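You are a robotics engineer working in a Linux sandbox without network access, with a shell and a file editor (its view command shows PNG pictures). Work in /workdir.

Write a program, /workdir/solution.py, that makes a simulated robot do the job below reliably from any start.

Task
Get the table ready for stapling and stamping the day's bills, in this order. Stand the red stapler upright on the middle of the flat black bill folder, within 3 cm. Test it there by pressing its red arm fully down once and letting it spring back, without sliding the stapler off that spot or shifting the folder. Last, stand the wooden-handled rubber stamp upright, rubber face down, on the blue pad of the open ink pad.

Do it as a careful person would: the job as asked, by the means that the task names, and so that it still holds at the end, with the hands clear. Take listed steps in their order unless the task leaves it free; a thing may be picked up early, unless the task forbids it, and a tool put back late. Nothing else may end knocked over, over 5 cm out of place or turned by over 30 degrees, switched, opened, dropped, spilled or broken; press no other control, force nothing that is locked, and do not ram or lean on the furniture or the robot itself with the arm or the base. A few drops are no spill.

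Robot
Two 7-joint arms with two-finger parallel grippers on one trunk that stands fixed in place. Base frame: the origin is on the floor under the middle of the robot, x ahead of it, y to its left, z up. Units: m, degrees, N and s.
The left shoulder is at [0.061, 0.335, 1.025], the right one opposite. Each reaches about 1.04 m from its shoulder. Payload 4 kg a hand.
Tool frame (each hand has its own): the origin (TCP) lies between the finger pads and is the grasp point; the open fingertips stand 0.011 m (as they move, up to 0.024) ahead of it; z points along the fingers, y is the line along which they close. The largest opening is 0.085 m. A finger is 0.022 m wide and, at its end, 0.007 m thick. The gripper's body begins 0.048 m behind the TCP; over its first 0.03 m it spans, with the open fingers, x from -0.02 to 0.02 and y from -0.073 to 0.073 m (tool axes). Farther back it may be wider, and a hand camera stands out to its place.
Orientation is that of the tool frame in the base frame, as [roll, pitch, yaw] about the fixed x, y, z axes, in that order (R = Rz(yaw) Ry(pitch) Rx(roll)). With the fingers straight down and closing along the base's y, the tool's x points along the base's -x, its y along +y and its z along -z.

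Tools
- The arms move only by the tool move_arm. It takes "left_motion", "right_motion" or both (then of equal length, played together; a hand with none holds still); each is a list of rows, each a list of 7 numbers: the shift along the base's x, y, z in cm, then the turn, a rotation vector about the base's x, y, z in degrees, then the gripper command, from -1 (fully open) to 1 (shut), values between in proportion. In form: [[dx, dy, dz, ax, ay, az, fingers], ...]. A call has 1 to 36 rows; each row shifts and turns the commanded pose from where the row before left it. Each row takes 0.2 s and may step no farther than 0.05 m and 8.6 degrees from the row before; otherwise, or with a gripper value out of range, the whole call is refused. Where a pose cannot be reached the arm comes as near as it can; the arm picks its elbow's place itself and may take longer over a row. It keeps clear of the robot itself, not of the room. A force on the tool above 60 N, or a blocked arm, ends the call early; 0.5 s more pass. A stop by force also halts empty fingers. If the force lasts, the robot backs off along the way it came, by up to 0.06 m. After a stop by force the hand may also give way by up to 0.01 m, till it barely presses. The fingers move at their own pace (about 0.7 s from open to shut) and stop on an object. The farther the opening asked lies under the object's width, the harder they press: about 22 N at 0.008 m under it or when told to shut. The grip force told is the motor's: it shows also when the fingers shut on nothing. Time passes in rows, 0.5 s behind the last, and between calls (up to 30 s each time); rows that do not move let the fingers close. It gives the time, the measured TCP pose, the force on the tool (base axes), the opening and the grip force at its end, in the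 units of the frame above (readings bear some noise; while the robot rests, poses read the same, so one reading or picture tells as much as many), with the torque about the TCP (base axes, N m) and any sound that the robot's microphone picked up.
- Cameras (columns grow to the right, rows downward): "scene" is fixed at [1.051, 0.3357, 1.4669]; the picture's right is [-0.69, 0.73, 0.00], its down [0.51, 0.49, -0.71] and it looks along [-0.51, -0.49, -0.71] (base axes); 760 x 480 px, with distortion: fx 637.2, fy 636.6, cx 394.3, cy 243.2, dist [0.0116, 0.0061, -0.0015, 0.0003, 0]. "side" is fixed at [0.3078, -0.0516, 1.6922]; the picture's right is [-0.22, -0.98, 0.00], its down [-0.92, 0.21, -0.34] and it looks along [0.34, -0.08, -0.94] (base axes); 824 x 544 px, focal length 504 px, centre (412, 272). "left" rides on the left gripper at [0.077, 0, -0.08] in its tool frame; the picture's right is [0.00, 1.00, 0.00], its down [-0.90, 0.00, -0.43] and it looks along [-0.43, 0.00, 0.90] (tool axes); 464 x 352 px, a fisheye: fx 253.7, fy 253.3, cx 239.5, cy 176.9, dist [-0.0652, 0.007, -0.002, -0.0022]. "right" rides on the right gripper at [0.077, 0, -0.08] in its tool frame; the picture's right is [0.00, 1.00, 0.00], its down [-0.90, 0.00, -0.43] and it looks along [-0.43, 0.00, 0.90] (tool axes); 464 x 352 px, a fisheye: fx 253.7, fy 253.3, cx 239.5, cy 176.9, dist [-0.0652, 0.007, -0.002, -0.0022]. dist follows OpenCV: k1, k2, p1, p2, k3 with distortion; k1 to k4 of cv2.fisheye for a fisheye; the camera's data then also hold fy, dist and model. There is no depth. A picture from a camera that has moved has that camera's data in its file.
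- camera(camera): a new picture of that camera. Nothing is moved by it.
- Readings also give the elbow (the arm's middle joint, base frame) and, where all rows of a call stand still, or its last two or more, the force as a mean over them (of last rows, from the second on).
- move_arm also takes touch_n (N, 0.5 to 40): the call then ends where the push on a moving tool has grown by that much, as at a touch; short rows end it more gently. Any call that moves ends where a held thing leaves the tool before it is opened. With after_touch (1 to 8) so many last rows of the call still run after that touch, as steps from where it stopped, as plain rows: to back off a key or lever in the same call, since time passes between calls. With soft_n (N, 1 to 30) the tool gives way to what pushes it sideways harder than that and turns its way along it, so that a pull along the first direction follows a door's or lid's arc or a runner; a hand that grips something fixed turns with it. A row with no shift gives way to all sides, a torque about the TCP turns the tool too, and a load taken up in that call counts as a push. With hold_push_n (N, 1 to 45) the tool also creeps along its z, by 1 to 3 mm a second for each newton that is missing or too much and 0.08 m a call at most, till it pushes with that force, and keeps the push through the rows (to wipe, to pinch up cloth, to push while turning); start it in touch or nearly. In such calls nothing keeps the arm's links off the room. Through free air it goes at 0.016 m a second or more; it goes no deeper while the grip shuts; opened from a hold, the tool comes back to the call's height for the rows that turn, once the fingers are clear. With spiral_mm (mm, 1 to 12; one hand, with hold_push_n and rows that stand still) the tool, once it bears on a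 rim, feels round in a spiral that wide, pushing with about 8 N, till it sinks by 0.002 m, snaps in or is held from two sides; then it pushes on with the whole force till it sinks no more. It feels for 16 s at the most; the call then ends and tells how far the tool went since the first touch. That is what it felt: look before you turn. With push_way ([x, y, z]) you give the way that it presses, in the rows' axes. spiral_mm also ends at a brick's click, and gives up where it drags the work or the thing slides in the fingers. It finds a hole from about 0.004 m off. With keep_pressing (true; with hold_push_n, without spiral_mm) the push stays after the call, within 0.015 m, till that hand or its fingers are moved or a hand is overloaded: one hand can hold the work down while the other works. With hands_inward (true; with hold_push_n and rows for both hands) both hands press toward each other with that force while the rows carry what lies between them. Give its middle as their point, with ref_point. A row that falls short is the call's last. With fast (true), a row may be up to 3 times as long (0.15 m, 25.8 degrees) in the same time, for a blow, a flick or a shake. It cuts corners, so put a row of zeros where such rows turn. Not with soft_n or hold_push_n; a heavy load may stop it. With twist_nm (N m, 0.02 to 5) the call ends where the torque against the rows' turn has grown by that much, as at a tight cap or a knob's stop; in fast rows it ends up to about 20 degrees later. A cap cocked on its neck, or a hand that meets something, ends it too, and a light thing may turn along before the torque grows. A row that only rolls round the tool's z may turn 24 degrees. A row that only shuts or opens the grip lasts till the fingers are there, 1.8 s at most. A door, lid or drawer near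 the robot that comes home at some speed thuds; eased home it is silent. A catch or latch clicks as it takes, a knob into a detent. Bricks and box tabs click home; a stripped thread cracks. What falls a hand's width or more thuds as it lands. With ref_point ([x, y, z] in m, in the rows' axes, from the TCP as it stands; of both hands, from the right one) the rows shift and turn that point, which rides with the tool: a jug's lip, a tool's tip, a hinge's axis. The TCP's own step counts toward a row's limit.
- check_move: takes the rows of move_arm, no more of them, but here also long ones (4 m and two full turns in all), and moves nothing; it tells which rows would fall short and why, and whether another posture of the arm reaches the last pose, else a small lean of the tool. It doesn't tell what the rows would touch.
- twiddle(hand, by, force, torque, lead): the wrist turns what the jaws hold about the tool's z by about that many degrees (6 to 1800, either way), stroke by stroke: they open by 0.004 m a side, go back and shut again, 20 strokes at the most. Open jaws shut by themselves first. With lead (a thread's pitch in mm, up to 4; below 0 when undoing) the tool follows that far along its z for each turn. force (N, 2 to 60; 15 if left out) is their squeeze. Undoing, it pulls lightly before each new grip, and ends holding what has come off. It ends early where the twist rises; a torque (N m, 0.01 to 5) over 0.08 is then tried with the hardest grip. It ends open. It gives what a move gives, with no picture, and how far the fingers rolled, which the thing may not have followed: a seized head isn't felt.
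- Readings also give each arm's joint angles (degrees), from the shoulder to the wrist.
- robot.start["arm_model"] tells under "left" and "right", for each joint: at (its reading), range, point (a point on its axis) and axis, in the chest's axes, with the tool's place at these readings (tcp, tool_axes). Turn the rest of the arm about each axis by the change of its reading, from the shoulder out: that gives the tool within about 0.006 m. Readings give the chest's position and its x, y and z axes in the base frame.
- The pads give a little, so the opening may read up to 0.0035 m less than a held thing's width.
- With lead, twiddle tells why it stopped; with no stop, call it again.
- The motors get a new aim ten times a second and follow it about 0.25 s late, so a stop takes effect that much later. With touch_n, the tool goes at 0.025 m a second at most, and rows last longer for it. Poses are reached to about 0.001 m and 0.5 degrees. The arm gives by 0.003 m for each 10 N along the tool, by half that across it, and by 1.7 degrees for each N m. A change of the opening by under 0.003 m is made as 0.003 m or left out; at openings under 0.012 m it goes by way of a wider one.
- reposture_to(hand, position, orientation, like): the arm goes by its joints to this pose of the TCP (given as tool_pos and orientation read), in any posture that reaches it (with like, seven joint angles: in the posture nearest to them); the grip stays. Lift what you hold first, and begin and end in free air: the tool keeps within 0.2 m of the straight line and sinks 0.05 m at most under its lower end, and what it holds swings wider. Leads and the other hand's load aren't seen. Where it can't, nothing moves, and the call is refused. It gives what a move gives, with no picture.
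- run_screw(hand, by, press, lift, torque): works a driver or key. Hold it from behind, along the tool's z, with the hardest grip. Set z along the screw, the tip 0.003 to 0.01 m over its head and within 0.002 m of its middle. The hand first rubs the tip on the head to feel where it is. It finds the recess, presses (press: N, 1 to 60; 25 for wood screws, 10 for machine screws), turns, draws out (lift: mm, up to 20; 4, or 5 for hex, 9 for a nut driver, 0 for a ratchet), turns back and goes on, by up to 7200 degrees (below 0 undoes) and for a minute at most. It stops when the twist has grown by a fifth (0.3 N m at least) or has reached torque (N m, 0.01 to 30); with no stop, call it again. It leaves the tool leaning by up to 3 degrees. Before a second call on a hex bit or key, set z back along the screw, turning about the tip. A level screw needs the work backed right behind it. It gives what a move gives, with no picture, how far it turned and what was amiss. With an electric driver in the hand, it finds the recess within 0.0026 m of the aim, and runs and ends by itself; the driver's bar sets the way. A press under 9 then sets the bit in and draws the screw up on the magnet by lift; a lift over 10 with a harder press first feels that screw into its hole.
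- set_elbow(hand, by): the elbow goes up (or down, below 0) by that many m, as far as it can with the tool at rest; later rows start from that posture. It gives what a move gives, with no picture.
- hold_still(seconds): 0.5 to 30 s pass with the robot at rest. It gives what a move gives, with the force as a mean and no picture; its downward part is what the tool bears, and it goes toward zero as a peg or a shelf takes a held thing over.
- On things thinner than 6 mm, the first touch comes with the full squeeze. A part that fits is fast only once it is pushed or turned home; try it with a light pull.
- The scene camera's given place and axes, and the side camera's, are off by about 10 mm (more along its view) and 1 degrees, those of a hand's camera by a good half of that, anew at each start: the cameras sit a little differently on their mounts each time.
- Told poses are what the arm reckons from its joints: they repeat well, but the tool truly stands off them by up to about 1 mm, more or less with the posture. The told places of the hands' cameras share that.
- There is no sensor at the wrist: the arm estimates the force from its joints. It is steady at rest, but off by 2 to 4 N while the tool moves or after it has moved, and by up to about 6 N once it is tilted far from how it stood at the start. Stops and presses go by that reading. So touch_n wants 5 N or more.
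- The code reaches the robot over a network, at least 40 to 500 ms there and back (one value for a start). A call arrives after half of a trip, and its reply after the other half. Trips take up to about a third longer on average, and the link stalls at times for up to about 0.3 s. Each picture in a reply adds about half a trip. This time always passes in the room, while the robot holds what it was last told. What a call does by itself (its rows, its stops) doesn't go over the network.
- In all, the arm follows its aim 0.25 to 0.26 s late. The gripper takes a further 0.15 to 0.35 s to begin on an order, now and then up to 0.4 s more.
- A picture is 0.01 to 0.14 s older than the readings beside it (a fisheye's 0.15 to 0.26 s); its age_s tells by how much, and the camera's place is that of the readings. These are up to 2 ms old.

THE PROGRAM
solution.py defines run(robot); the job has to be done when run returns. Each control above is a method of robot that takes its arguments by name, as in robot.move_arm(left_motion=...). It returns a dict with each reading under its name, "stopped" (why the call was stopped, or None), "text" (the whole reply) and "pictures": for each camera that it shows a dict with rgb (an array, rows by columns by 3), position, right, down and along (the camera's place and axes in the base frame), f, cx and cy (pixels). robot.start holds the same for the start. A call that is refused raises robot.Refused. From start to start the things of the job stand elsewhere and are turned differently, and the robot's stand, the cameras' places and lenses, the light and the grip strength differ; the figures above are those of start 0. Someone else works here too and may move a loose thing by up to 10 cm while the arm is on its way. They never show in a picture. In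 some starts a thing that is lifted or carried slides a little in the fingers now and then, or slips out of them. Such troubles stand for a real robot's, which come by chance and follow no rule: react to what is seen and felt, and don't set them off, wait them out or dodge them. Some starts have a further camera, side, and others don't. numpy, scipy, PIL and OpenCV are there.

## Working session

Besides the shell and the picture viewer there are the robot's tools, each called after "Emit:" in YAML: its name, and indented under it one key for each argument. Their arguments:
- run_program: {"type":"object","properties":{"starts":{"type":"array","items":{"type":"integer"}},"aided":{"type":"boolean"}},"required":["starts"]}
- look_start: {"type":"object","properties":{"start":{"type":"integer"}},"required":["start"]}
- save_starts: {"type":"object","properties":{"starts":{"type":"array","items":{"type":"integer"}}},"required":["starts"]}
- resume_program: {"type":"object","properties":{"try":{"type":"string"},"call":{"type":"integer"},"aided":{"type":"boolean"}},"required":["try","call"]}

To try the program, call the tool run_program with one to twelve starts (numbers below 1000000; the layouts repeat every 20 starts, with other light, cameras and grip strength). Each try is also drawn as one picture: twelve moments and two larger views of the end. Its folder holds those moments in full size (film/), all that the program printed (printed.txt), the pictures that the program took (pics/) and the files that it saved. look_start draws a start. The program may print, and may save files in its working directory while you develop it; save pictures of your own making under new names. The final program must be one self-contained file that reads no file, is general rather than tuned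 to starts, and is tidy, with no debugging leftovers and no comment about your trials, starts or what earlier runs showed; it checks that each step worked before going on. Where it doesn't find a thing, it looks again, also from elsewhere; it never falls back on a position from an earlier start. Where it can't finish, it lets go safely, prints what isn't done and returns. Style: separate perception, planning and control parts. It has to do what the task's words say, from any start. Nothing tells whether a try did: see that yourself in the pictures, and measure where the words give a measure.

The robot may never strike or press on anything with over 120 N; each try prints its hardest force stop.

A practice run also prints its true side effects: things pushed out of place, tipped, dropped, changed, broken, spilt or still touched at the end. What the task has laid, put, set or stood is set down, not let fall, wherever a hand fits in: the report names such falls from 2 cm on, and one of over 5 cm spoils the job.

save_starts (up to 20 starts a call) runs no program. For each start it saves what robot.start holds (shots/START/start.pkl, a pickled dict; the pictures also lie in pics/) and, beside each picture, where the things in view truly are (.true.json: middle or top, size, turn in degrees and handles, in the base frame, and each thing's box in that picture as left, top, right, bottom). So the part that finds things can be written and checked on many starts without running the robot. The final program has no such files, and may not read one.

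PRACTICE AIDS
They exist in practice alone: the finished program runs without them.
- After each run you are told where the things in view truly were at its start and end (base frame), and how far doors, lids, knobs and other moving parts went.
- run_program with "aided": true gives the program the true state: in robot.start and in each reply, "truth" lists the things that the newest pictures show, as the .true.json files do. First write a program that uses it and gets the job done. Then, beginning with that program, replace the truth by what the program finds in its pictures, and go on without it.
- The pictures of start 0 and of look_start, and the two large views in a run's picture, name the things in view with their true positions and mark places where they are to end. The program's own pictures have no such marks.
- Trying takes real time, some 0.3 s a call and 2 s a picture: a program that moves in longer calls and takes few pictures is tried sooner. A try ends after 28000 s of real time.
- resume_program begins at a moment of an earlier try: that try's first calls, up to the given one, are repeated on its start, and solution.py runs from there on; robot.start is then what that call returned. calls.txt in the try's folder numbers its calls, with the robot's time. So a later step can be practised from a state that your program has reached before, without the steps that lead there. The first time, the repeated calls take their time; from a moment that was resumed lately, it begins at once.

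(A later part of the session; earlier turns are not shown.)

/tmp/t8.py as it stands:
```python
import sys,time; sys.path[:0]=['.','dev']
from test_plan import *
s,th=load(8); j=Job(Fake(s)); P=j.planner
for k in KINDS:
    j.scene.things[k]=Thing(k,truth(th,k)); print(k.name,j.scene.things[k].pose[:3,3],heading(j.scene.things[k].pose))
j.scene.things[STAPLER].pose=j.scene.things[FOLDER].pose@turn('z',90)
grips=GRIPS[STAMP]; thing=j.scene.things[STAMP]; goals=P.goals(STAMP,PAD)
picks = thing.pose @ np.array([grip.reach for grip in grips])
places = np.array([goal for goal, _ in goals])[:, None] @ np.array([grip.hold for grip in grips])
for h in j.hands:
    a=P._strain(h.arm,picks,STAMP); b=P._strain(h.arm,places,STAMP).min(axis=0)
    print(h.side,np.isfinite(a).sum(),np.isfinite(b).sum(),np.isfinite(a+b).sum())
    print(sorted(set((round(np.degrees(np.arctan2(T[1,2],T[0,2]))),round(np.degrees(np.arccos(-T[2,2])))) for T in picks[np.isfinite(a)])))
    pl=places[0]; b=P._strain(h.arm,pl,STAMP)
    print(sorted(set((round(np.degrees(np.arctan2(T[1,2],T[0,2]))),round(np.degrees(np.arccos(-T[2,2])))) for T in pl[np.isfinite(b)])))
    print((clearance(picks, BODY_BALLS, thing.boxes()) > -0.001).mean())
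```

```bash
cd /workdir && wc -l src/*.py && cat build.sh && cat my/t8.py && cat src/d_planning.py
```

```text
  113 src/a_geometry.py
  132 src/b_shapes.py
  466 src/c_perception.py
  443 src/d_planning.py
  138 src/e_control.py
  317 src/f_job.py
 1609 total
#!/bin/bash
# ./build.sh -> lib.py ; ./build.sh debug [sabotage tuple] -> solution.py with the debugging appendix ; ./build.sh final -> solution.py
cd /workdir; cat src/*.py > lib.py
[ "$1" = debug ] && { cat lib.py dev/debug_tail.py > solution.py; [ -n "$2" ] && echo "_SABOTAGE=$2" >> solution.py; }
[ "$1" = final ] && cp lib.py solution.py
exit 0
import sys; sys.path.insert(0,'dev')
from runs import *
L=load_run('010_start4')
class Fake:
    start=L[0][2]
j=Job(Fake); P=j.planner
th={}
for m,kw,r in L[:100]:
    for x in r.get('truth') or []: th[x['name']+('_top' if 'top' in x else '')]=x
for h in j.hands: h.reading=L[98][2]
for k in KINDS: j.scene.things[k]=Thing(k,truth_pose(th,k),fit=1); k.crisp and j.scene._placings.append(j.scene.things[k])
T=shift(.665,-.051,.766)@turn('z',6)@turn('x',-90); print(apply(T,KNOB_MIDDLE),th['rubber stamp']); j.scene.things[STAMP]=thing=Thing(STAMP,T)
kind=STAMP; grips=GRIPS[kind]; picks=T@np.array([g.reach for g in grips])
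a=(clearance(picks, BODY_BALLS, thing.boxes()) > -0.001); b=picks[:,2,2]<-.55; c=clearance(picks, hand_balls(KNOB_WIDTH), P.obstacles(without=(kind,)))
print(a.sum(),(a&b).sum(),(a&b&(c>.001)).sum(),np.round(np.sort(c[a&b])[-10:],4))
st=j.hands[0].state
for n in np.where(a&b&(c>.001))[0]:
    g=grips[n]; held=np.linalg.inv(g.hold); goals=P.goals(STAMP,PAD); places=np.array([x for x,_ in goals])@g.hold
    ap=P.travel(st,backed(picks[n])); d=ap and P.straight(ap.end,picks[n],APPROACH_OPENING,(kind,)); l=d and P.lift(d.end,kind,held)
    print(n,round(g.cost,2),np.round(picks[n][:3,2],2),round(float(P._strain(st.arm,picks[n],kind)),2),np.round(P._strain(st.arm,places,kind).min(),2),bool(ap),bool(d),bool(l),l and P.best_carry(l.end,kind,held,goals)[0] is not None)
# =============================================================================
# Planning
# =============================================================================

OPEN = 0.085
APPROACH_OPENING = 0.064
HOVER = 0.095               # the hand looks and waits this far back along its fingers
CARRY_HEIGHT = 0.035        # of a carried thing's underside over the table
FINGERS_DOWN = np.diag([-1.0, 1.0, -1.0, 1.0])
CAMERA_IN_TOOL = np.array([0.077, 0.0, -0.08])
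TABLE = Box.spanning((0.15, 1.3), (-0.8, 0.8), (0, TABLE_HEIGHT))


def backed(pose, distance=HOVER):
    return pose @ shift(z=-distance)


def raised(pose, height):
    return shift(z=max(0.0, height - pose[2, 3])) @ pose


def likeness(pose, headings):
    """By how many degrees a pose falls short of a quarter turn from each of some headings."""
    return sum(max(0.0, 90 - abs(wrap(heading(pose) - other))) for other in headings)


def cheapest_first(options):
    """The choices among (cost, choice) pairs that have a finite cost."""
    return [choice for cost, choice in sorted(options, key=lambda option: option[0]) if np.isfinite(cost)]


def leaning(azimuth, lean, flipped=False):
    """Tool orientation whose fingers point down and, by `lean`, toward `azimuth`; the jaws close level."""
    return turn("z", azimuth) @ turn("y", -lean) @ FINGERS_DOWN @ turn("z", 180 * flipped)


def between(start, end, share, long_way=False):
    """The pose part way from one to another, turning about the vertical the short or the long way."""
    quaternion = Rotation.from_matrix(end[:3, :3] @ start[:3, :3].T).as_quat()
    twist = wrap(np.degrees(2 * np.arctan2(quaternion[2], quaternion[3])))
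    twist -= 360 * np.sign(twist) * long_way
    rest = rotvec_between(start, turn("z", -twist) @ end)
    pose = turn("z", share * twist) @ spin(share * rest) @ start
    pose[:3, 3] = start[:3, 3] + share * (end[:3, 3] - start[:3, 3])
    return pose


def path_through(keys, stride=0.025, turning=6.0):
    """One pose for each row of a move through key poses, easing in and out at each."""
    path = []
    for start, end in zip(keys, keys[1:]):
        length = max(np.linalg.norm(end[:3, 3] - start[:3, 3]) / stride, swing(start, end) / turning)
        if length > 1e-3:
            speeds = np.ones(int(np.ceil(length)) + 1)
            speeds[[0, -1]] = 0.5
            path += [between(start, end, share) for share in np.cumsum(speeds) / speeds.sum()]
    return path or keys[-1:]


def finger_balls(opening):
    """Rows of (x, y, z, radius) in the tool frame that cover the fingers."""
    half, tip = opening / 2, fingertip_reach(opening)
    pads = [(x, side * (half + 0.004), z, 0.007)
            for side, x, z in product((1, -1), (-0.006, 0.006), (tip - 0.006, tip - 0.02))]
    links = [ball for side in (1, -1) for ball in ((0, side * (half + 0.014), -0.025, 0.018),
                                                   (0, side * (0.034 + half / 2), -0.06, 0.024))]
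    return np.array(pads + links)


BODY_BALLS = np.array([
    (0, 0, -0.070, 0.026), (0, 0, -0.105, 0.045), (0, 0, -0.15, 0.05), (0, 0, -0.2, 0.052), (0, 0, -0.25, 0.052),
    (0, 0, -0.31, 0.06), (0.08, 0, -0.092, 0.028), (-0.045, 0, -0.1, 0.032),
    (0.055, 0.025, -0.175, 0.038), (0.055, -0.025, -0.175, 0.038)])


def hand_balls(opening):
    return np.vstack([finger_balls(opening), BODY_BALLS])


def load_balls(kind, held):
    """Small balls over the faces of a held thing, in the tool frame; `held` is its pose there."""
    points = []
    for box in kind.bulk:
        ticks = [np.linspace(-half, half, int(half / 0.009) + 2) for half in box.half]
        points.append(apply(held @ box.pose, np.array(list(product(*ticks)))))
    points = np.concatenate(points)
    return np.c_[points, np.full(len(points), 0.002)]


def clearance(poses, balls, boxes):
    """For each tool pose, the least gap between its balls and the boxes."""
    poses = np.asarray(poses)
    centres = np.einsum("...ij,bj->...bi", poses[..., :3, :3], balls[:, :3]) + poses[..., None, :3, 3]
    gaps = [(box.distance(centres) - balls[:, 3]).min(axis=-1) for box in boxes]
    return np.min(gaps + [np.ones(poses.shape[:-2])], axis=0)


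class Arm:
    """The kinematics of one arm, to rehearse paths before they are played."""

    def __init__(self, start, side):
        model = start["arm_model"][side]
        chest = shift(*start["chest position"])
        chest[:3, :3] = np.transpose(start["chest axes"])
        tool = shift(*model["tcp"])
        tool[:3, :3] = Rotation.from_matrix(np.transpose(model["tool_axes"])).as_matrix()
        self.side, self.tool = side, chest @ tool
        self.at = np.radians(model["at"])
        self.limits = np.radians(np.array(model["range"]) + [5, -5])
        self.points = apply(chest, model["point"])
        self.axes = unit(np.array(model["axis"]) @ chest[:3, :3].T)
        shoulder, elbow, wrist = self.points[[1, 3, 5]]
        self.shoulder, self.hand_length = shoulder, np.linalg.norm(self.tool[:3, 3] - wrist)
        self.reach = np.linalg.norm(elbow - shoulder) + np.linalg.norm(wrist - elbow)

    def slack(self, poses):
        """How much farther the arm could stretch at these tool poses."""
        wrist = poses[..., :3, 3] - self.hand_length * poses[..., :3, 2]
        return self.reach - np.linalg.norm(wrist - self.shoulder, axis=-1)

    def forward(self, joints):
        """The tool's pose, and each joint's place and axis."""
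        moved, points, axes = np.eye(4), [], []
        for point, axis, angle in zip(self.points, self.axes, joints - self.at):
            points.append(apply(moved, point))
            axes.append(moved[:3, :3] @ axis)
            step = spin(axis * angle)
            step[:3, 3] = point - step[:3, :3] @ point
            moved = moved @ step
        return moved @ self.tool, np.array(points), np.array(axes)

    def follow(self, joints, path):
        """Follow a path with the least joint motion, as the robot does.

        Gives the last joint angles and points along the arm at each pose, or None if it can't.
        """
        limbs = []
        tool, points, axes = self.forward(joints)
        for pose in path:
            before = joints
            for gain in (0.5, 1.0, 1.0):
                error = np.r_[pose[:3, 3] - tool[:3, 3], cv2.Rodrigues(pose[:3, :3] @ tool[:3, :3].T)[0].ravel()]
                jacobian = np.vstack([np.cross(axes, tool[:3, 3] - points).T, axes.T])
                joints = joints + gain * jacobian.T @ np.linalg.solve(jacobian @ jacobian.T + 1e-5 * np.eye(6), error)
                tool, points, axes = self.forward(joints)
            outside = (joints < np.minimum(self.limits[:, 0], before)) | (joints > np.maximum(self.limits[:, 1], before))
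            if outside.any() or np.abs(joints - before).max() > 0.35 or np.linalg.norm(pose[:3, 3] - tool[:3, 3]) > 0.002:
                return None
            limbs.append(np.vstack([np.linspace(points[1], points[3], 5)[2:], np.linspace(points[3], points[5], 5)[1:]]))
        return joints, np.array(limbs)


@dataclass
class State:
    """A hand's tool pose and joint angles."""
    arm: Arm
    pose: np.ndarray
    joints: np.ndarray


@dataclass
class Move:
    path: list
    end: State


@dataclass
class Grip:
    """A way to take a thing: the tool's pose in the thing's frame."""
    reach: np.ndarray       # as the open jaws come in
    hold: np.ndarray        # once the jaws have squared the thing
    cost: float


def stapler_grips():
    """Across the red shell, over the centre of weight.  Slightly askew grips are for the edge of reach."""
    grips = []
    for lean, flipped, skew, roll in product(range(-40, 41, 10), (False, True), (0, -10, 10), (0, -5, 5, -10, 10)):
        at_shell = shift(x=-0.003, z=0.044)
        square = leaning(0, lean, flipped) @ shift(z=0.003)
        grips.append(Grip(at_shell @ turn("z", skew) @ turn("x", roll) @ square, at_shell @ square,
                          0.012 * abs(lean) + 0.08 * abs(skew) + 0.12 * abs(roll)))
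    return grips


def stamp_grips():
    """On the round knob, from any side.  A fallen stamp is taken with the fingertips, to keep them off the table."""
    grips = []
    slants = [(lean, 0.0) for lean in range(0, 51, 10)] + [(lean, 0.015) for lean in range(40, 81, 10)]
    for azimuth, (lean, back), flipped in product(range(0, 360, 15), slants, (False, True)):
        if lean or not flipped:
            pose = backed(shift(*KNOB_MIDDLE) @ leaning(azimuth, lean, flipped), back)
            grips.append(Grip(pose, pose, 0.015 * lean + 60 * back))
    return grips


GRIPS = {STAPLER: stapler_grips(), STAMP: stamp_grips()}


def rolling_arc(stapler):
    """Offsets for a fingertip that draws the base plate's upper edge round its lower one, and then leaves it."""
    outward, up = unit(-stapler[:3, 2] * [1, 1, 0]), np.array([0.0, 0.0, 1.0])
    angles = np.radians(np.arange(0, 69, 4))[:, None]
    arc = ((STAPLER_WIDTH * np.sin(angles) + STAPLER_PLATE * (1 - np.cos(angles))) * outward
           + (STAPLER_WIDTH * (np.cos(angles) - 1) + STAPLER_PLATE * np.sin(angles)) * up)
    return np.vstack([arc, arc[-1] + np.arange(1, 8)[:, None] * (0.003 * outward + 0.001 * up)])


class Planner:
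    """Chooses hands, grips and paths that keep clear of everything the scene knows."""

    def __init__(self, scene):
        self.scene = scene

    def obstacles(self, without=()):
        return [Box(box.pose, box.half + [0.004, 0.004, 0], box.rounding) for box in self.scene.boxes(without)] + [TABLE]

    def rehearse(self, state, path, balls, margin, without=()):
        """The move along a path, if it keeps the margin (or all the room it begins with) everywhere."""
        boxes = self.obstacles(without)
        gaps = clearance([state.pose] + path, balls, boxes)
        if gaps.min() < min(margin, gaps[0] - 0.001) or state.arm.slack(np.array(path)).min() < 0.004:
            return None
        followed = state.arm.follow(state.joints, path)
        if followed is None:
            return None
        joints, limbs = followed
        gaps = np.min([box.distance(limbs).min(axis=1) for box in boxes], axis=0)
        return Move(path, State(state.arm, path[-1], joints)) if gaps.min() > min(0.07, gaps[0] - 0.001) else None

    def straight(self, state, end, opening, without=()):
        """A short straight move toward or away from a thing."""
        return self.rehearse(state, path_through([state.pose, end], 0.015), hand_balls(opening), 0.002, without)

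    def travel(self, state, end, ways=(False, True), lowest=0.0):
        """A move of the empty hand through free air; `ways` tells whether it may turn the long way round."""
        start, balls = state.pose, hand_balls(OPEN)
        margin = min(0.025, float(clearance(end, balls, self.obstacles())) - 0.001)
        if margin < 0.005 or state.arm.slack(end) < 0.008:
            return None
        heights = [height for height in (0, TABLE_HEIGHT + 0.22, SAFE_HEIGHT) if height >= lowest]
        for height, inward, long_way in product(heights, (0, 0.12), ways):
            middle = between(start, end, 0.5, long_way)
            middle = raised(shift(*inward * unit(state.arm.shoulder - middle[:3, 3])[:2]) @ middle, height)
            routes = [[start, middle, end]] if inward or long_way or height else [[start, end]]
            if height > min(start[2, 3], end[2, 3]) + 0.02:
                upright = [[start, raised(start, height), middle, raised(end, height), end],
                           [start, raised(start, height), middle, end]]
                routes = upright[:1] if lowest else routes + upright
            for keys in routes:
                move = self.rehearse(state, path_through(keys, 0.035, 7.0), balls, margin)
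                if move:
                    return move
        return None

    def first_travel(self, state, poses, lowest=0.0):
        """The move to the first of some poses that the hand can get to, with a short turn if that can be."""
        balls, boxes = hand_balls(OPEN), self.obstacles()
        poses = [pose for pose in poses if state.arm.slack(pose) > 0.015 and clearance(pose, balls, boxes) > 0.02]
        tries = [(pose, long_way) for batch in (poses[:6], poses[6:24]) for long_way in (False, True) for pose in batch]
        return next(filter(None, (self.travel(state, pose, (long_way,), lowest) for pose, long_way in tries)), None)

    def park(self, state):
        """A move up, back and out to the side, where the hand is out of the other one's way."""
        x, y, _ = state.arm.shoulder
        poses = [shift(x + ahead, y + np.sign(y) * aside, SAFE_HEIGHT) @ leaning(azimuth, 0)
                 for ahead, aside in ((0.35, 0.15), (0.45, 0.1), (0.35, 0.03)) for azimuth in range(0, 360, 60)]
        poses[:6] = sorted(poses[:6], key=lambda pose: swing(state.pose, pose))
        return self.first_travel(state, poses)

    def overview(self, state, point, unlike=()):
        """A move high over the table, to where the hand's camera sees a point and all around it."""
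        options = []
        for azimuth, lean, flipped in product(range(0, 360, 20), (0, 10, 20, 30), (False, True)):
            pose = shift(*point) @ leaning(azimuth, lean, flipped)
            if lean or not flipped:
                pose = backed(pose, (SAFE_HEIGHT - point[2]) / np.cos(np.radians(lean)))
                options.append((2 * lean + 0.3 * swing(state.pose, pose) + 2 * likeness(pose, unlike), pose))
        return self.first_travel(state, cheapest_first(options), lowest=SAFE_HEIGHT)

    def viewpoint(self, state, point, distance, unlike=()):
        """A move to where the hand's camera sees a point, turned well away from the given headings."""
        tall = self.scene.boxes(without=JOB_KINDS)
        around = point + 0.05 * np.array([(1, 1, 0), (1, -1, 0), (-1, 1, 0), (-1, -1, 0)])
        options = []
        for azimuth, lean, flipped, nearer in product(range(0, 360, 20), range(0, 41, 10), (False, True), (0, 0.05)):
            pose = backed(shift(*point) @ leaning(azimuth, lean, flipped), distance - nearer)
            eye = apply(pose, CAMERA_IN_TOOL)
            if (lean or not flipped) and not any(box.hides(eye, around).any() for box in tall):
                options.append((2 * lean + 0.3 * swing(state.pose, pose) + 2 * likeness(pose, unlike) + 400 * nearer, pose))
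        return self.first_travel(state, cheapest_first(options))

    def goals(self, kind, base):
        """Poses in which a thing stands on the middle of its base, each with a cost."""
        pose = self.scene.things[base].pose
        if kind is STAPLER:
            yaws = range(0, 360, 15)
            return [(pose @ shift(z=FOLDER_THICKNESS) @ turn("z", yaw), 0.003 * abs(wrap(yaw - 90, 180))) for yaw in yaws]
        return [(pose @ shift(z=PAD_HEIGHT) @ turn("z", yaw + off), 0.06 * abs(off))
                for yaw in (0, 180) for off in (0, -5, 5, -10, 10)]

    def over_table(self, points):
        """Whether points lie amid the places where things have stood, and so surely over the table."""
        hull = cv2.convexHull(self.scene.footprints()[:, :2].astype(np.float32))
        return np.array([cv2.pointPolygonTest(hull, (float(x), float(y)), False) >= 0 for x, y, *_ in points])

    def spare_spots(self, kind, near):
        """Free places on the table to put a thing down and take it anew, each with a cost."""
        grid = np.array([(near[0] + dx, near[1] + dy, TABLE_HEIGHT)
                         for dx, dy in product(np.arange(-0.3, 0.31, 0.025), repeat=2)])
        poses = np.reshape([shift(*spot) @ turn("z", yaw) for spot in grid[self.over_table(grid)]
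                            for yaw in range(0, 360, 30)], (-1, 4, 4))
        foot = load_balls(kind, np.eye(4))
        gaps = clearance(poses, foot[foot[:, 2] < 0.001], self.scene.boxes(without=(kind,)))
        costs = 3 * np.linalg.norm(poses[:, :3, 3] - near, axis=1) + 20 * np.maximum(0.04 - gaps, 0)
        middle = 0.6 * kind.bulk[0].corners()
        return [(poses[index], costs[index]) for index in np.argsort(costs)
                if gaps[index] > 0.01 and self.over_table(apply(poses[index], middle)).all()][:120]

    def lift(self, state, kind, held):
        """The lift of a thing just taken, which also turns a fallen one upright; `held` is its pose in the tool frame."""
        start, grip_height = state.pose, np.linalg.inv(held)[2, 3]
        keys = [start, shift(z=max(TABLE_HEIGHT + CARRY_HEIGHT + grip_height - start[2, 3], 0.015)) @ start]
        up = (start @ held)[:3, 2]
        if up[2] < 0.9:
            righting = spin(unit(np.cross(up, [0, 0, 1])) * np.arccos(up[2]))
            keys = [start, shift(z=0.025) @ start, turned_about(keys[1], righting, keys[1][:3, 3])]
        return self.rehearse(state, path_through(keys, 0.01, 5.0), hand_balls(KNOB_WIDTH), 0.002, without=(kind,))

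    def _carry_routes(self, start, end):
        """Key poses of the ways to carry a thing: straight, round, round with the thing turned slim, and over."""
        sideways = unit(np.cross([0, 0, 1], end[:3, 3] - start[:3, 3]))

        def via(share, aside=0.0, yaw=0.0, long_way=False):
            pose = shift(*aside * sideways) @ between(start, end, share, long_way)
            return turned_about(pose, turn("z", yaw), pose[:3, 3])

        detours = [[via(share, aside)] for aside in (-0.03, 0.03, -0.06, 0.06, -0.1, 0.1, -0.15, 0.15)
                   for share in (0.5, 0.25, 0.75)]
        detours += [[via(0.15, aside / 2, yaw), via(0.65, aside, yaw)]
                    for yaw in (-45, 45, -80, 80) for aside in (0, -0.03, 0.03, -0.06, 0.06, -0.09, 0.09)]
        detours += [[via(0.5, long_way=True)]]
        yield [start, end]
        for keys in detours:
            if self.over_table([key[:3, 3] for key in keys]).all():
                yield [start, *keys, end]
        for long_way, rise in product((False, True), (0.035, 0.06, 0.125)):
            yield [start, *(shift(z=rise) @ key for key in (start, via(0.5, long_way=long_way), end)), end]

    def carry(self, state, kind, held, goal):
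        """A move of a held thing to just over its goal, low over the table if it can be."""
        end = shift(z=TABLE_HEIGHT + CARRY_HEIGHT - goal[2, 3]) @ goal @ np.linalg.inv(held)
        balls = np.vstack([hand_balls(KNOB_WIDTH), load_balls(kind, held)])
        margin = min(0.012, float(clearance(end, balls, self.obstacles(without=(kind,)))) - 0.001)
        if margin < 0.003:
            return None
        moves = (self.rehearse(state, path_through(keys, 0.018, 5.0), balls, margin, without=(kind,))
                 for keys in self._carry_routes(state.pose, end))
        return next(filter(None, moves), None)

    def put_down(self, state, kind, held, goal):
        """The carry to a goal, if the hand can then also set the thing down and back away."""
        place = goal @ np.linalg.inv(held)
        carry = self.carry(state, kind, held, goal)
        lower = carry and self.straight(carry.end, place, APPROACH_OPENING, without=(kind,))
        leave = lower and self.straight(lower.end, backed(place), APPROACH_OPENING, without=(kind,))
        return carry if leave else None

    def _strain(self, arm, poses, kind):
        """A cost for working at tool poses near the end of reach or close to things; infinite where it can't."""
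        boxes = self.obstacles(without=(kind, FOLDER, PAD))[:-1]
        slack = np.minimum(arm.slack(poses), arm.slack(poses @ shift(z=-HOVER)))
        gaps = np.minimum(clearance(poses, hand_balls(APPROACH_OPENING), boxes),
                          clearance(poses @ shift(z=-HOVER), hand_balls(OPEN), boxes) - 0.005)
        cost = 25 * np.maximum(0.055 - slack, 0) + 30 * np.maximum(0.04 - gaps, 0)
        return np.where((slack > 0.012) & (gaps > 0.004), cost, np.inf)

    def best_carry(self, state, kind, held, goals):
        """The carry to the best of some goals for a thing in the hand, and that goal."""
        places = np.reshape([goal for goal, _ in goals], (-1, 4, 4)) @ np.linalg.inv(held)
        costs = self._strain(state.arm, places, kind) + [cost for _, cost in goals] + 0.005 * swing(state.pose, places)
        for index in np.argsort(costs)[:min(12, np.isfinite(costs).sum())]:
            carry = self.put_down(state, kind, held, goals[index][0])
            if carry:
                return carry, goals[index][0]
        return None, None

    def transfer(self, states, kind, goals):
        """The best grip, and the move to hover over it, from which a thing can be brought to one of the goals.

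        `states` lists the hands, the preferred one first.
        """
        thing, grips = self.scene.things[kind], GRIPS[kind]
        picks = thing.pose @ np.array([grip.reach for grip in grips])
        places = np.array([goal for goal, _ in goals])[:, None] @ np.array([grip.hold for grip in grips])
        fits = (clearance(picks, BODY_BALLS, thing.boxes()) > -0.001) & (picks[:, 2, 2] < -0.55)
        fits &= clearance(picks, hand_balls(KNOB_WIDTH), self.obstacles(without=(kind,))) > 0.001
        costs = []
        for rank, state in enumerate(states):
            per_goal = self._strain(state.arm, places, kind) + 0.005 * swing(picks, places) + [[cost] for _, cost in goals]
            costs.append(per_goal.min(axis=0) + self._strain(state.arm, picks, kind) + np.where(fits, 0, np.inf)
                         + [grip.cost for grip in grips] + 0.002 * swing(state.pose, picks) + 0.6 * rank)
        costs = np.array(costs)
        for index in np.argsort(costs, axis=None)[:min(40, np.isfinite(costs).sum())]:
            hand, number = np.unravel_index(index, costs.shape)
            grip, held = grips[number], np.linalg.inv(grips[number].hold)
            approach = self.travel(states[hand], backed(picks[number]))
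            descend = approach and self.straight(approach.end, picks[number], APPROACH_OPENING, without=(kind,))
            lift = descend and self.lift(descend.end, kind, held)
            if lift and self.best_carry(lift.end, kind, held, goals)[0]:
                return grip, approach
        return None, None

    def _poke(self, state, options, motion):
        """The move to hover over the best of some (cost, pose) options from which shut fingers can make a motion."""
        costs = [cost + self._strain(state.arm, pose, STAPLER) + 0.005 * swing(state.pose, pose) for cost, pose in options]
        for pose in cheapest_first(zip(costs, (pose for _, pose in options)))[:20]:
            approach = self.travel(state, backed(pose))
            path = path_through([backed(pose), pose], 0.015) + [shift(*offset) @ pose for offset in motion]
            if approach and self.rehearse(approach.end, path, hand_balls(0.0), 0.002, without=(STAPLER,)):
                return approach, pose
        return None, None

    def press(self, state):
        """The move to hover over the stapler's nose, and the tool pose at which shut fingers touch it."""
        stapler = self.scene.things[STAPLER].pose
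        spot, options = apply(stapler, STAPLER_PRESS_SPOT), []
        for lean, azimuth, flipped in product((0, 10, 20, 30), range(0, 360, 45), (False, True)):
            pose = backed(shift(*spot) @ leaning(heading(stapler) + azimuth, lean, flipped), fingertip_reach(0))
            options.append((0.05 * lean + 0.3 * (azimuth % 90 > 0), shift(z=0.011 * np.sin(np.radians(lean))) @ pose))
        return self._poke(state, options, [(0, 0, -0.018)])

    def roll_up(self, state):
        """For a stapler on its side: the move to hover, and the tool pose that touches its base plate's upper edge."""
        stapler = self.scene.things[STAPLER].pose
        spot = apply(stapler, (0, np.sign(stapler[2, 1]) * STAPLER_WIDTH / 2, STAPLER_PLATE - 0.003))
        options = []
        for lean, azimuth, roll in product((0, 10, 20, 30), (0, 180), (90, -90)):
            pose = backed(shift(*spot) @ leaning(heading(stapler) + azimuth, lean) @ turn("z", roll), fingertip_reach(0))
            options.append((0.05 * lean, shift(z=0.007 * np.sin(np.radians(lean))) @ pose))
        return self._poke(state, options, rolling_arc(stapler))
```

```bash
cd /workdir && cat src/e_control.py src/f_job.py
```

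```text
# =============================================================================
# Control
# =============================================================================

SIDEWAYS_YIELD = 0.0002     # metres that a pressing hand gives way for each newton


class Setback(Exception):
    """A step did not work; the job may take it up again."""


class Hand:
    """Plays moves on one arm and reads its senses."""

    def __init__(self, robot, side):
        self.robot, self.side = robot, side
        self.arm = Arm(robot.start, side)
        self.reading = robot.start
        self.asked_opening = OPEN

    @property
    def pose(self):
        pose = shift(*self.reading[f"{self.side}_tool_pos"])
        pose[:3, :3] = Rotation.from_euler("xyz", self.reading[f"{self.side}_orientation"], degrees=True).as_matrix()
        return pose

    @property
    def state(self):
        return State(self.arm, self.pose, np.radians(self.reading[f"{self.side}_joint angles"]))

    @property
    def opening(self):
        return self.reading[f"{self.side}_width"]

    @property
    def force(self):
        return np.array(self.reading.get(f"{self.side}_mean force", self.reading[f"{self.side}_contact_force"]))

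    def _play(self, steps, **options):
        """Play rows of shifts and turns (radians).  Gives the reason if the robot stopped early."""
        fingers = 1 - 2 * self.asked_opening / OPEN
        rows = [[*map(float, 100 * step[:3]), *map(float, np.degrees(step[3:])), fingers] for step in np.asarray(steps)]
        for first in range(0, len(rows), 36):
            try:
                self.reading = self.robot.move_arm(**{f"{self.side}_motion": rows[first:first + 36]}, **options)
            except self.robot.Refused as refusal:
                raise Setback(f"a move was refused: {refusal}") from refusal
            if self.reading["stopped"]:
                return self.reading["stopped"]
        return None

    def _steps(self, path):
        poses = [self.pose, *path]
        return [np.r_[end[:3, 3] - start[:3, 3], rotvec_between(start, end)] for start, end in zip(poses, poses[1:])]

    def follow(self, path):
        """Go along a path and check that the hand got to its end."""
        stopped = self._play(self._steps(path) + [np.zeros(6)])
        if stopped or np.linalg.norm(self.pose[:3, 3] - path[-1][:3, 3]) > 0.012:
            raise Setback(f"the {self.side} hand did not finish a move: {stopped or 'it fell short'}")

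    def feel_toward(self, end, stride, force=6.0):
        """Go straight toward a pose until something is touched.  Gives whether something was."""
        last_touch = None
        while self._play(self._steps(path_through([self.pose, end], stride)), touch_n=force):
            if "left the tool" in self.reading["stopped"]:
                raise Setback("the thing slipped out of the fingers")
            # The force reading is noisy in motion, so a touch counts when it repeats at the same place.
            if last_touch is not None and np.linalg.norm(self.pose[:3, 3] - last_touch) < 0.002:
                return True
            last_touch, stride = self.pose[:3, 3], 0.0015
        return False

    def nudge(self, offset):
        """Shift the commanded pose a little, then rest so that the force reads steady."""
        return self._play([np.r_[offset, 0, 0, 0]] + [np.zeros(6)] * 2)

    def set_opening(self, opening):
        if opening != self.asked_opening:
            self.asked_opening = opening
            self._play([np.zeros(6)])

    def view(self, mount):
        picture = self.robot.camera(camera=self.side)["pictures"][self.side]
        return View(picture, mount, self.pose, self.opening)

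    def set_down(self, place):
        """Lower the held thing until it stands, let go and back away."""
        self.feel_toward(shift(z=-0.005) @ place, 0.002, force=5.0)
        if self.pose[2, 3] > place[2, 3] + 0.009:
            raise Setback("the thing met something above its place")
        self.let_go()

    def lower_to_rest(self):
        """Lower whatever is still in the fingers until it stands on what lies below."""
        if self.opening > 0.01:
            self.feel_toward(shift(z=TABLE_HEIGHT + 0.03 - self.pose[2, 3]) @ self.pose, 0.003)

    def let_go(self):
        self.set_opening(APPROACH_OPENING)
        self.follow(path_through([self.pose, backed(self.pose)], 0.015))
        self.set_opening(OPEN)

    def press_stapler(self, stapler, touch):
        """Push the stapler's arm down till it bottoms out, then let it up.

        `touch` is the tool pose at which the fingers should meet the arm.  The hand follows the arm's
        arc and yields sideways, so that nothing slides.  Gives the share of the stroke that was made.
        """
        lever = STAPLER_PRESS_SPOT - STAPLER_HINGE
        arc = stapler[:3, :3] @ (apply(turn("y", STAPLER_STROKE), lever) - lever)
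        stroke, stride = -arc[2], 0.003
        if self.feel_toward(shift(z=0.004) @ touch, 0.01):
            raise Setback("the fingers met something above the stapler")
        self.nudge(np.zeros(3))
        idle_force, ordered, push = self.force, np.zeros(3), np.zeros(3)
        depths = [touch[2, 3] - self.pose[2, 3]] * 3
        while depths[-1] < stroke + 0.008 and push[2] < 53 and len(depths) < 40:
            sideways = (depths[-1] - depths[-2]) * arc[:2] / stroke + np.clip(SIDEWAYS_YIELD * push[:2], -0.0015, 0.0015)
            step = np.r_[sideways * (depths[-1] > -0.002), -stride]
            stopped = self.nudge(step)
            ordered, push = ordered + step, self.force - idle_force
            depths.append(touch[2, 3] - self.pose[2, 3])
            if stopped or (depths[-1] > 0.6 * stroke and depths[-1] - depths[-3] < 0.25 * stride):
                break
        self._play([np.r_[-ordered / 10, 0, 0, 0]] * 10)
        self.follow(path_through([self.pose, backed(touch)], 0.015))
        return depths[-1] / stroke

    def draw_along(self, touch, offsets):
        """Bear lightly on a thing near the tool pose `touch`, and draw the fingertips along some offsets."""
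        if not self.feel_toward(shift(z=-0.008) @ touch, 0.004) or self.pose[2, 3] > touch[2, 3] + 0.008:
            raise Setback("the fingertips did not meet the thing where it was seen")
        start = shift(z=-0.003) @ self.pose
        self.follow([shift(*offset) @ start for offset in offsets])
        self.follow(path_through([self.pose, backed(self.pose)], 0.015))


# =============================================================================
# The job
# =============================================================================

GRIP_WIDTHS = {STAPLER: 0.0355, STAMP: KNOB_WIDTH}
OVERVIEW_POINTS = ((0.6, 0.0), (0.65, -0.08), (0.45, -0.05), (0.8, 0.0), (0.6, 0.2), (0.55, -0.2))


class Job:
    """Runs the steps in order, checks each, and takes a step up again after a setback."""

    def __init__(self, robot):
        self.robot = robot
        self.scene = Scene()
        self.planner = Planner(self.scene)
        self.hands = [Hand(robot, side) for side in ("left", "right")]      # the working hand comes first
        self.parked = set()
        self.load = None            # the kind in the working hand, with its pose in the tool frame
        self.disturbed = set()      # kinds that may have tipped over

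    @property
    def hand(self):
        return self.hands[0]

    # ---- moving about ----

    def go(self, move, purpose):
        if move is None:
            raise Setback(f"there is no clear way {purpose}")
        self.hand.follow(move.path)

    def work_with(self, side):
        """Make a hand the working one and move the other out of its way."""
        self.hands.sort(key=lambda hand: hand.side != side)
        idle = self.hands[1]
        if idle.side not in self.parked:
            move = self.planner.park(idle.state)
            if move is None:
                raise Setback(f"the {idle.side} hand can't get out of the way")
            idle.follow(move.path)
        self.parked = {idle.side}

    # ---- looking ----

    def look(self):
        view = self.hand.view(self.scene.mounts[self.hand.side])
        return self.scene.update(view, self.hand.side, tipped=self.disturbed)

    def study(self, kind, sides=1):
        """Look at a thing from above, from one side or from two, and search the table if it isn't there."""
        headings, misses = [], 0
        while misses < 4 and len(headings) < 7:
            if kind not in self.scene.things or misses == 2:
                self.search_table([kind])
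            distance = 0.18 if headings and not misses and kind is not FOLDER else 0.24
            move = self.planner.viewpoint(self.hand.state, self.scene.things[kind].pose[:3, 3], distance, headings[-2:])
            self.go(move, f"to look at the {kind.name}")
            headings.append(heading(self.hand.pose))
            if not self.look()[kind]:
                misses += 1
            elif sides == 1 or self.scene.seen_from_two_sides(self.scene.things[kind], self.hand.side):
                return
        raise Setback(f"the {kind.name} is not clearly seen")

    def search_table(self, kinds, views=()):
        """Find things anew, with the fixed cameras and with the working hand high over the table."""
        views, headings = [*views, *self.fixed_views()], []
        for x, y in OVERVIEW_POINTS:
            move = self.planner.overview(self.hand.state, np.array([x, y, TABLE_HEIGHT]), headings[-1:])
            if move is None:
                continue
            self.hand.follow(move.path)
            headings.append(heading(self.hand.pose))
            views.append(self.hand.view(self.scene.mounts[self.hand.side]))
            if len(headings) > 1:
                self.scene.survey(views, kinds, tipped=bool(self.disturbed))
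                kinds = [kind for kind in kinds if kind not in self.scene.things]
                if not any(kind in JOB_KINDS for kind in kinds):
                    return
        raise Setback("the " + " and the ".join(kind.name for kind in kinds if kind in JOB_KINDS) + " can't be found")

    def fixed_views(self):
        names = [name for name in self.robot.start["pictures"] if name not in self.scene.mounts]
        return [View(self.robot.camera(camera=name)["pictures"][name]) for name in names]

    def survey_table(self):
        """Lift both hands above everything and find all things."""
        for hand in self.hands:
            hand.follow(path_through([hand.pose, raised(hand.pose, SAFE_HEIGHT)]))
        views = [hand.view(self.scene.mounts[hand.side]) for hand in self.hands]
        self.work_with(self.hand.side)
        self.search_table((TREE, DISPENSER) + JOB_KINDS, views)

    # ---- picking and placing ----

    def plan_transfer(self, kind, base):
        """A grip that brings the thing onto its base, or else to a spot from where it can be taken anew."""
        states = [hand.state for hand in self.hands]
        grip, approach = self.planner.transfer(states, kind, self.planner.goals(kind, base))
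        if grip is None:
            grip, approach = self.planner.transfer(states, kind, self.waypoints(kind, base))
        if grip is None:
            raise Setback(f"no hand can reach the {kind.name}")
        return grip, approach

    def waypoints(self, kind, base):
        place = (self.scene.things[kind].pose[:3, 3] + self.scene.things[base].pose[:3, 3]) / 2
        return self.planner.spare_spots(kind, place - [0.1, 0, 0])

    def hover(self, approach, kind):
        """Make a move toward a thing and look at it.  Gives whether it is still where it was."""
        planned = self.scene.things[kind].pose
        self.go(approach, f"to the {kind.name}")
        gone = self.look()[kind] is False
        found = self.scene.things[kind].pose
        return not gone and apart(planned, found) < 0.012 and swing(planned, found) < 8

    def roll_stapler_up(self):
        """Roll a stapler that lies on its side back onto its base."""
        self.study(STAPLER, sides=2)
        if self.scene.things[STAPLER].upright:
            return
        planned = self.scene.things[STAPLER].pose
        approach, touch = self.planner.roll_up(self.hand.state)
        if approach is None:
            self.work_with(self.hands[1].side)
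        if not self.hover(approach, STAPLER):
            raise Setback("the stapler does not lie where it was seen")
        stapler = self.scene.things[STAPLER].pose
        self.hand.set_opening(0.0)
        self.hand.draw_along(stapler @ np.linalg.inv(planned) @ touch, rolling_arc(stapler))
        self.hand.set_opening(OPEN)
        self.study(STAPLER)
        if not self.scene.things[STAPLER].upright:
            raise Setback("the stapler still lies on its side")

    def hover_over(self, kind, base):
        """Bring the best hand over a thing, following it if it gets moved.  Gives the grip."""
        studied = set()
        for _ in range(7):
            if kind is STAPLER and not self.scene.things[kind].upright:
                self.roll_stapler_up()
            grip, approach = self.plan_transfer(kind, base)
            side = approach.end.arm.side
            self.work_with(side)
            if side not in studied:
                studied.add(side)
                self.study(base)
            elif self.scene.seen_from_two_sides(self.scene.things[kind], side) and self.hover(approach, kind):
                return grip
            self.study(kind, sides=2)
        raise Setback(f"the {kind.name} does not stay where it was seen")

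    def pick_up(self, kind, base):
        grip = self.hover_over(kind, base)
        hand, thing = self.hand, self.scene.things[kind]
        target = thing.pose @ grip.reach
        hand.set_opening(APPROACH_OPENING)
        hand.follow(path_through([hand.pose, backed(target)]))
        self.disturbed.add(kind)
        if hand.feel_toward(target, 0.005):
            raise Setback(f"the fingers met something on the way to the {kind.name}")
        between_fingers = settle([hand.view(self.scene.mounts[hand.side])], thing, reaches=(0.006, 0.003, 0.002))
        if between_fingers.fit < 0.35 or apart(between_fingers.pose, thing.pose) > 0.006:
            raise Setback(f"the {kind.name} is not between the fingers")
        hand.set_opening(0.0)
        if abs(hand.opening - GRIP_WIDTHS[kind]) > 0.006:
            raise Setback(f"the grip on the {kind.name} is {1000 * hand.opening:.0f} mm wide")
        self.load = kind, np.linalg.inv(grip.hold)
        self.go(self.planner.lift(hand.state, *self.load), f"to lift the {kind.name}")

    def check_load(self):
        """See how the held thing sits in the fingers now.  Gives what the picture tells of the other things."""
        (kind, held), hand = self.load, self.hand
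        if hand.opening < GRIP_WIDTHS[kind] - 0.015:
            raise Setback(f"the {kind.name} slipped out of the fingers")
        view = hand.view(self.scene.mounts[hand.side])
        thing = self.scene.find_in_hand(view, kind, hand.pose @ held)
        if thing.fit > 0.4:
            self.load = kind, np.linalg.inv(hand.pose) @ thing.pose
        self.scene.things[kind] = Thing(kind, hand.pose @ self.load[1])
        return self.scene.update(view, hand.side, held=kind)

    def bring_to(self, kind, base):
        """Carry the held thing over its base, following the base if it gets moved, and set it down."""
        self.check_load()
        for _ in range(5):
            carry, goal = self.planner.best_carry(self.hand.state, *self.load, self.planner.goals(kind, base))
            if carry is None:
                return self.set_aside(self.waypoints(kind, base))
            on_base = np.linalg.inv(self.scene.things[base].pose) @ goal
            self.hand.follow(carry.path)
            if self.check_load()[base] is False:
                raise Setback(f"the {base.name} is not under the {kind.name}")
            goal, thing = self.scene.things[base].pose @ on_base, self.scene.things[kind]
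            if apart(thing.pose, goal) < 0.008 and swing(thing.pose, goal) < 6:
                return self.set_down(goal)
        raise Setback(f"the {kind.name} does not stay over the {base.name}")

    def set_down(self, goal):
        kind, held = self.load
        place = goal @ np.linalg.inv(held)
        self.hand.follow(path_through([self.hand.pose, shift(z=0.014) @ place], 0.006, 2.0))
        self.hand.set_down(place)
        self.scene.things[kind], self.load = Thing(kind, goal), None

    def set_aside(self, spots):
        carry, goal = self.planner.best_carry(self.hand.state, *self.load, spots)
        self.go(carry, "to put the thing aside")
        self.check_load()
        self.set_down(goal)

    def recover(self):
        """After a setback: put down what is held, open the hand and lift it clear."""
        hand = self.hand
        if self.load is not None and hand.opening > GRIP_WIDTHS[self.load[0]] - 0.015:
            try:
                self.set_aside(self.planner.spare_spots(self.load[0], hand.pose[:3, 3]))
            except Setback:
                hand.lower_to_rest()
        if self.load is not None:
            (kind, held), self.load = self.load, None
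            pose = hand.pose @ held
            level = self.scene.level_under(kind, pose[:3, 3])
            self.scene.things[kind] = Thing(kind, shift(*pose[:2, 3], level) @ turn("z", heading(pose)))
        if hand.pose[2, 3] < TABLE_HEIGHT + 0.12:
            hand.let_go()
        hand.set_opening(OPEN)

    # ---- the steps ----

    def stands_on(self, kind, base):
        """Whether the thing was last seen upright and well placed on its base."""
        thing, under = self.scene.things[kind], self.scene.things[base]
        if not thing.upright:
            return False
        if kind is STAPLER:
            return apart(thing.pose, under.pose) < 0.018
        foot = apply(np.linalg.inv(under.pose), thing.boxes()[0].corners())
        return bool((np.abs(foot[:, :2]) < [0.048, 0.029]).all())

    def confirm(self, kind, base):
        """Look whether the thing stands on its base."""
        verdicts = self.look()
        for wanted in (base, kind):
            if not verdicts[wanted]:
                self.study(wanted)
        return self.stands_on(kind, base)

    def stand(self, kind, base):
        """Pick a thing up and stand it on its base, unless it is there already."""
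        missing = [wanted for wanted in (kind, base) if wanted not in self.scene.things]
        if missing:
            self.work_with(self.hand.side)
            self.search_table(missing)
        if kind in self.disturbed and self.confirm(kind, base):
            return
        self.pick_up(kind, base)
        self.bring_to(kind, base)
        if not self.confirm(kind, base):
            raise Setback(f"the {kind.name} does not stand well on the {base.name} yet")

    def place_stapler(self):
        self.stand(STAPLER, FOLDER)

    def test_stapler(self):
        self.stand(STAPLER, FOLDER)
        planned = self.scene.things[STAPLER].pose
        approach, touch = self.planner.press(self.hand.state)
        if not self.hover(approach, STAPLER) or not self.stands_on(STAPLER, FOLDER):
            raise Setback("the stapler is not where it was seen")
        stapler = self.scene.things[STAPLER].pose
        self.hand.set_opening(0.0)
        share = self.hand.press_stapler(stapler, stapler @ np.linalg.inv(planned) @ touch)
        self.hand.set_opening(OPEN)
        if not 0.75 < share < 1.45:
            self.study(STAPLER, sides=2)
            raise Setback(f"the fingers went down by {share:.0%} of the stapler's stroke")

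    def place_stamp(self):
        self.stand(STAMP, PAD)

    def withdraw(self):
        move = self.planner.park(self.hand.state)
        self.hand.follow(move.path if move else path_through([self.hand.pose, shift(z=0.05) @ self.hand.pose]))

    def persist(self, step, tries=7):
        """Try a step until it works, backing off safely after each failure."""
        for _ in range(tries):
            if self.attempt(step):
                return True
            self.attempt(self.recover)
        return False

    @staticmethod
    def attempt(step):
        try:
            step()
            return True
        except (Setback, ArithmeticError, LookupError, ValueError, cv2.error) as setback:
            print(f"Setback: {setback}.")
            return False

    def run(self):
        steps = [("finding the things", self.survey_table),
                 ("standing the stapler on the folder", self.place_stapler),
                 ("testing the stapler", self.test_stapler),
                 ("checking the stapler's place", self.place_stapler),
                 ("standing the stamp on the ink pad", self.place_stamp)]
        while steps and self.persist(steps[0][1]):
            steps.pop(0)
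        self.persist(self.withdraw, tries=2)
        print("Not done: " + "; ".join(name for name, _ in steps) + "." if steps else "The job is done.")


def run(robot):
    Job(robot).run()
```

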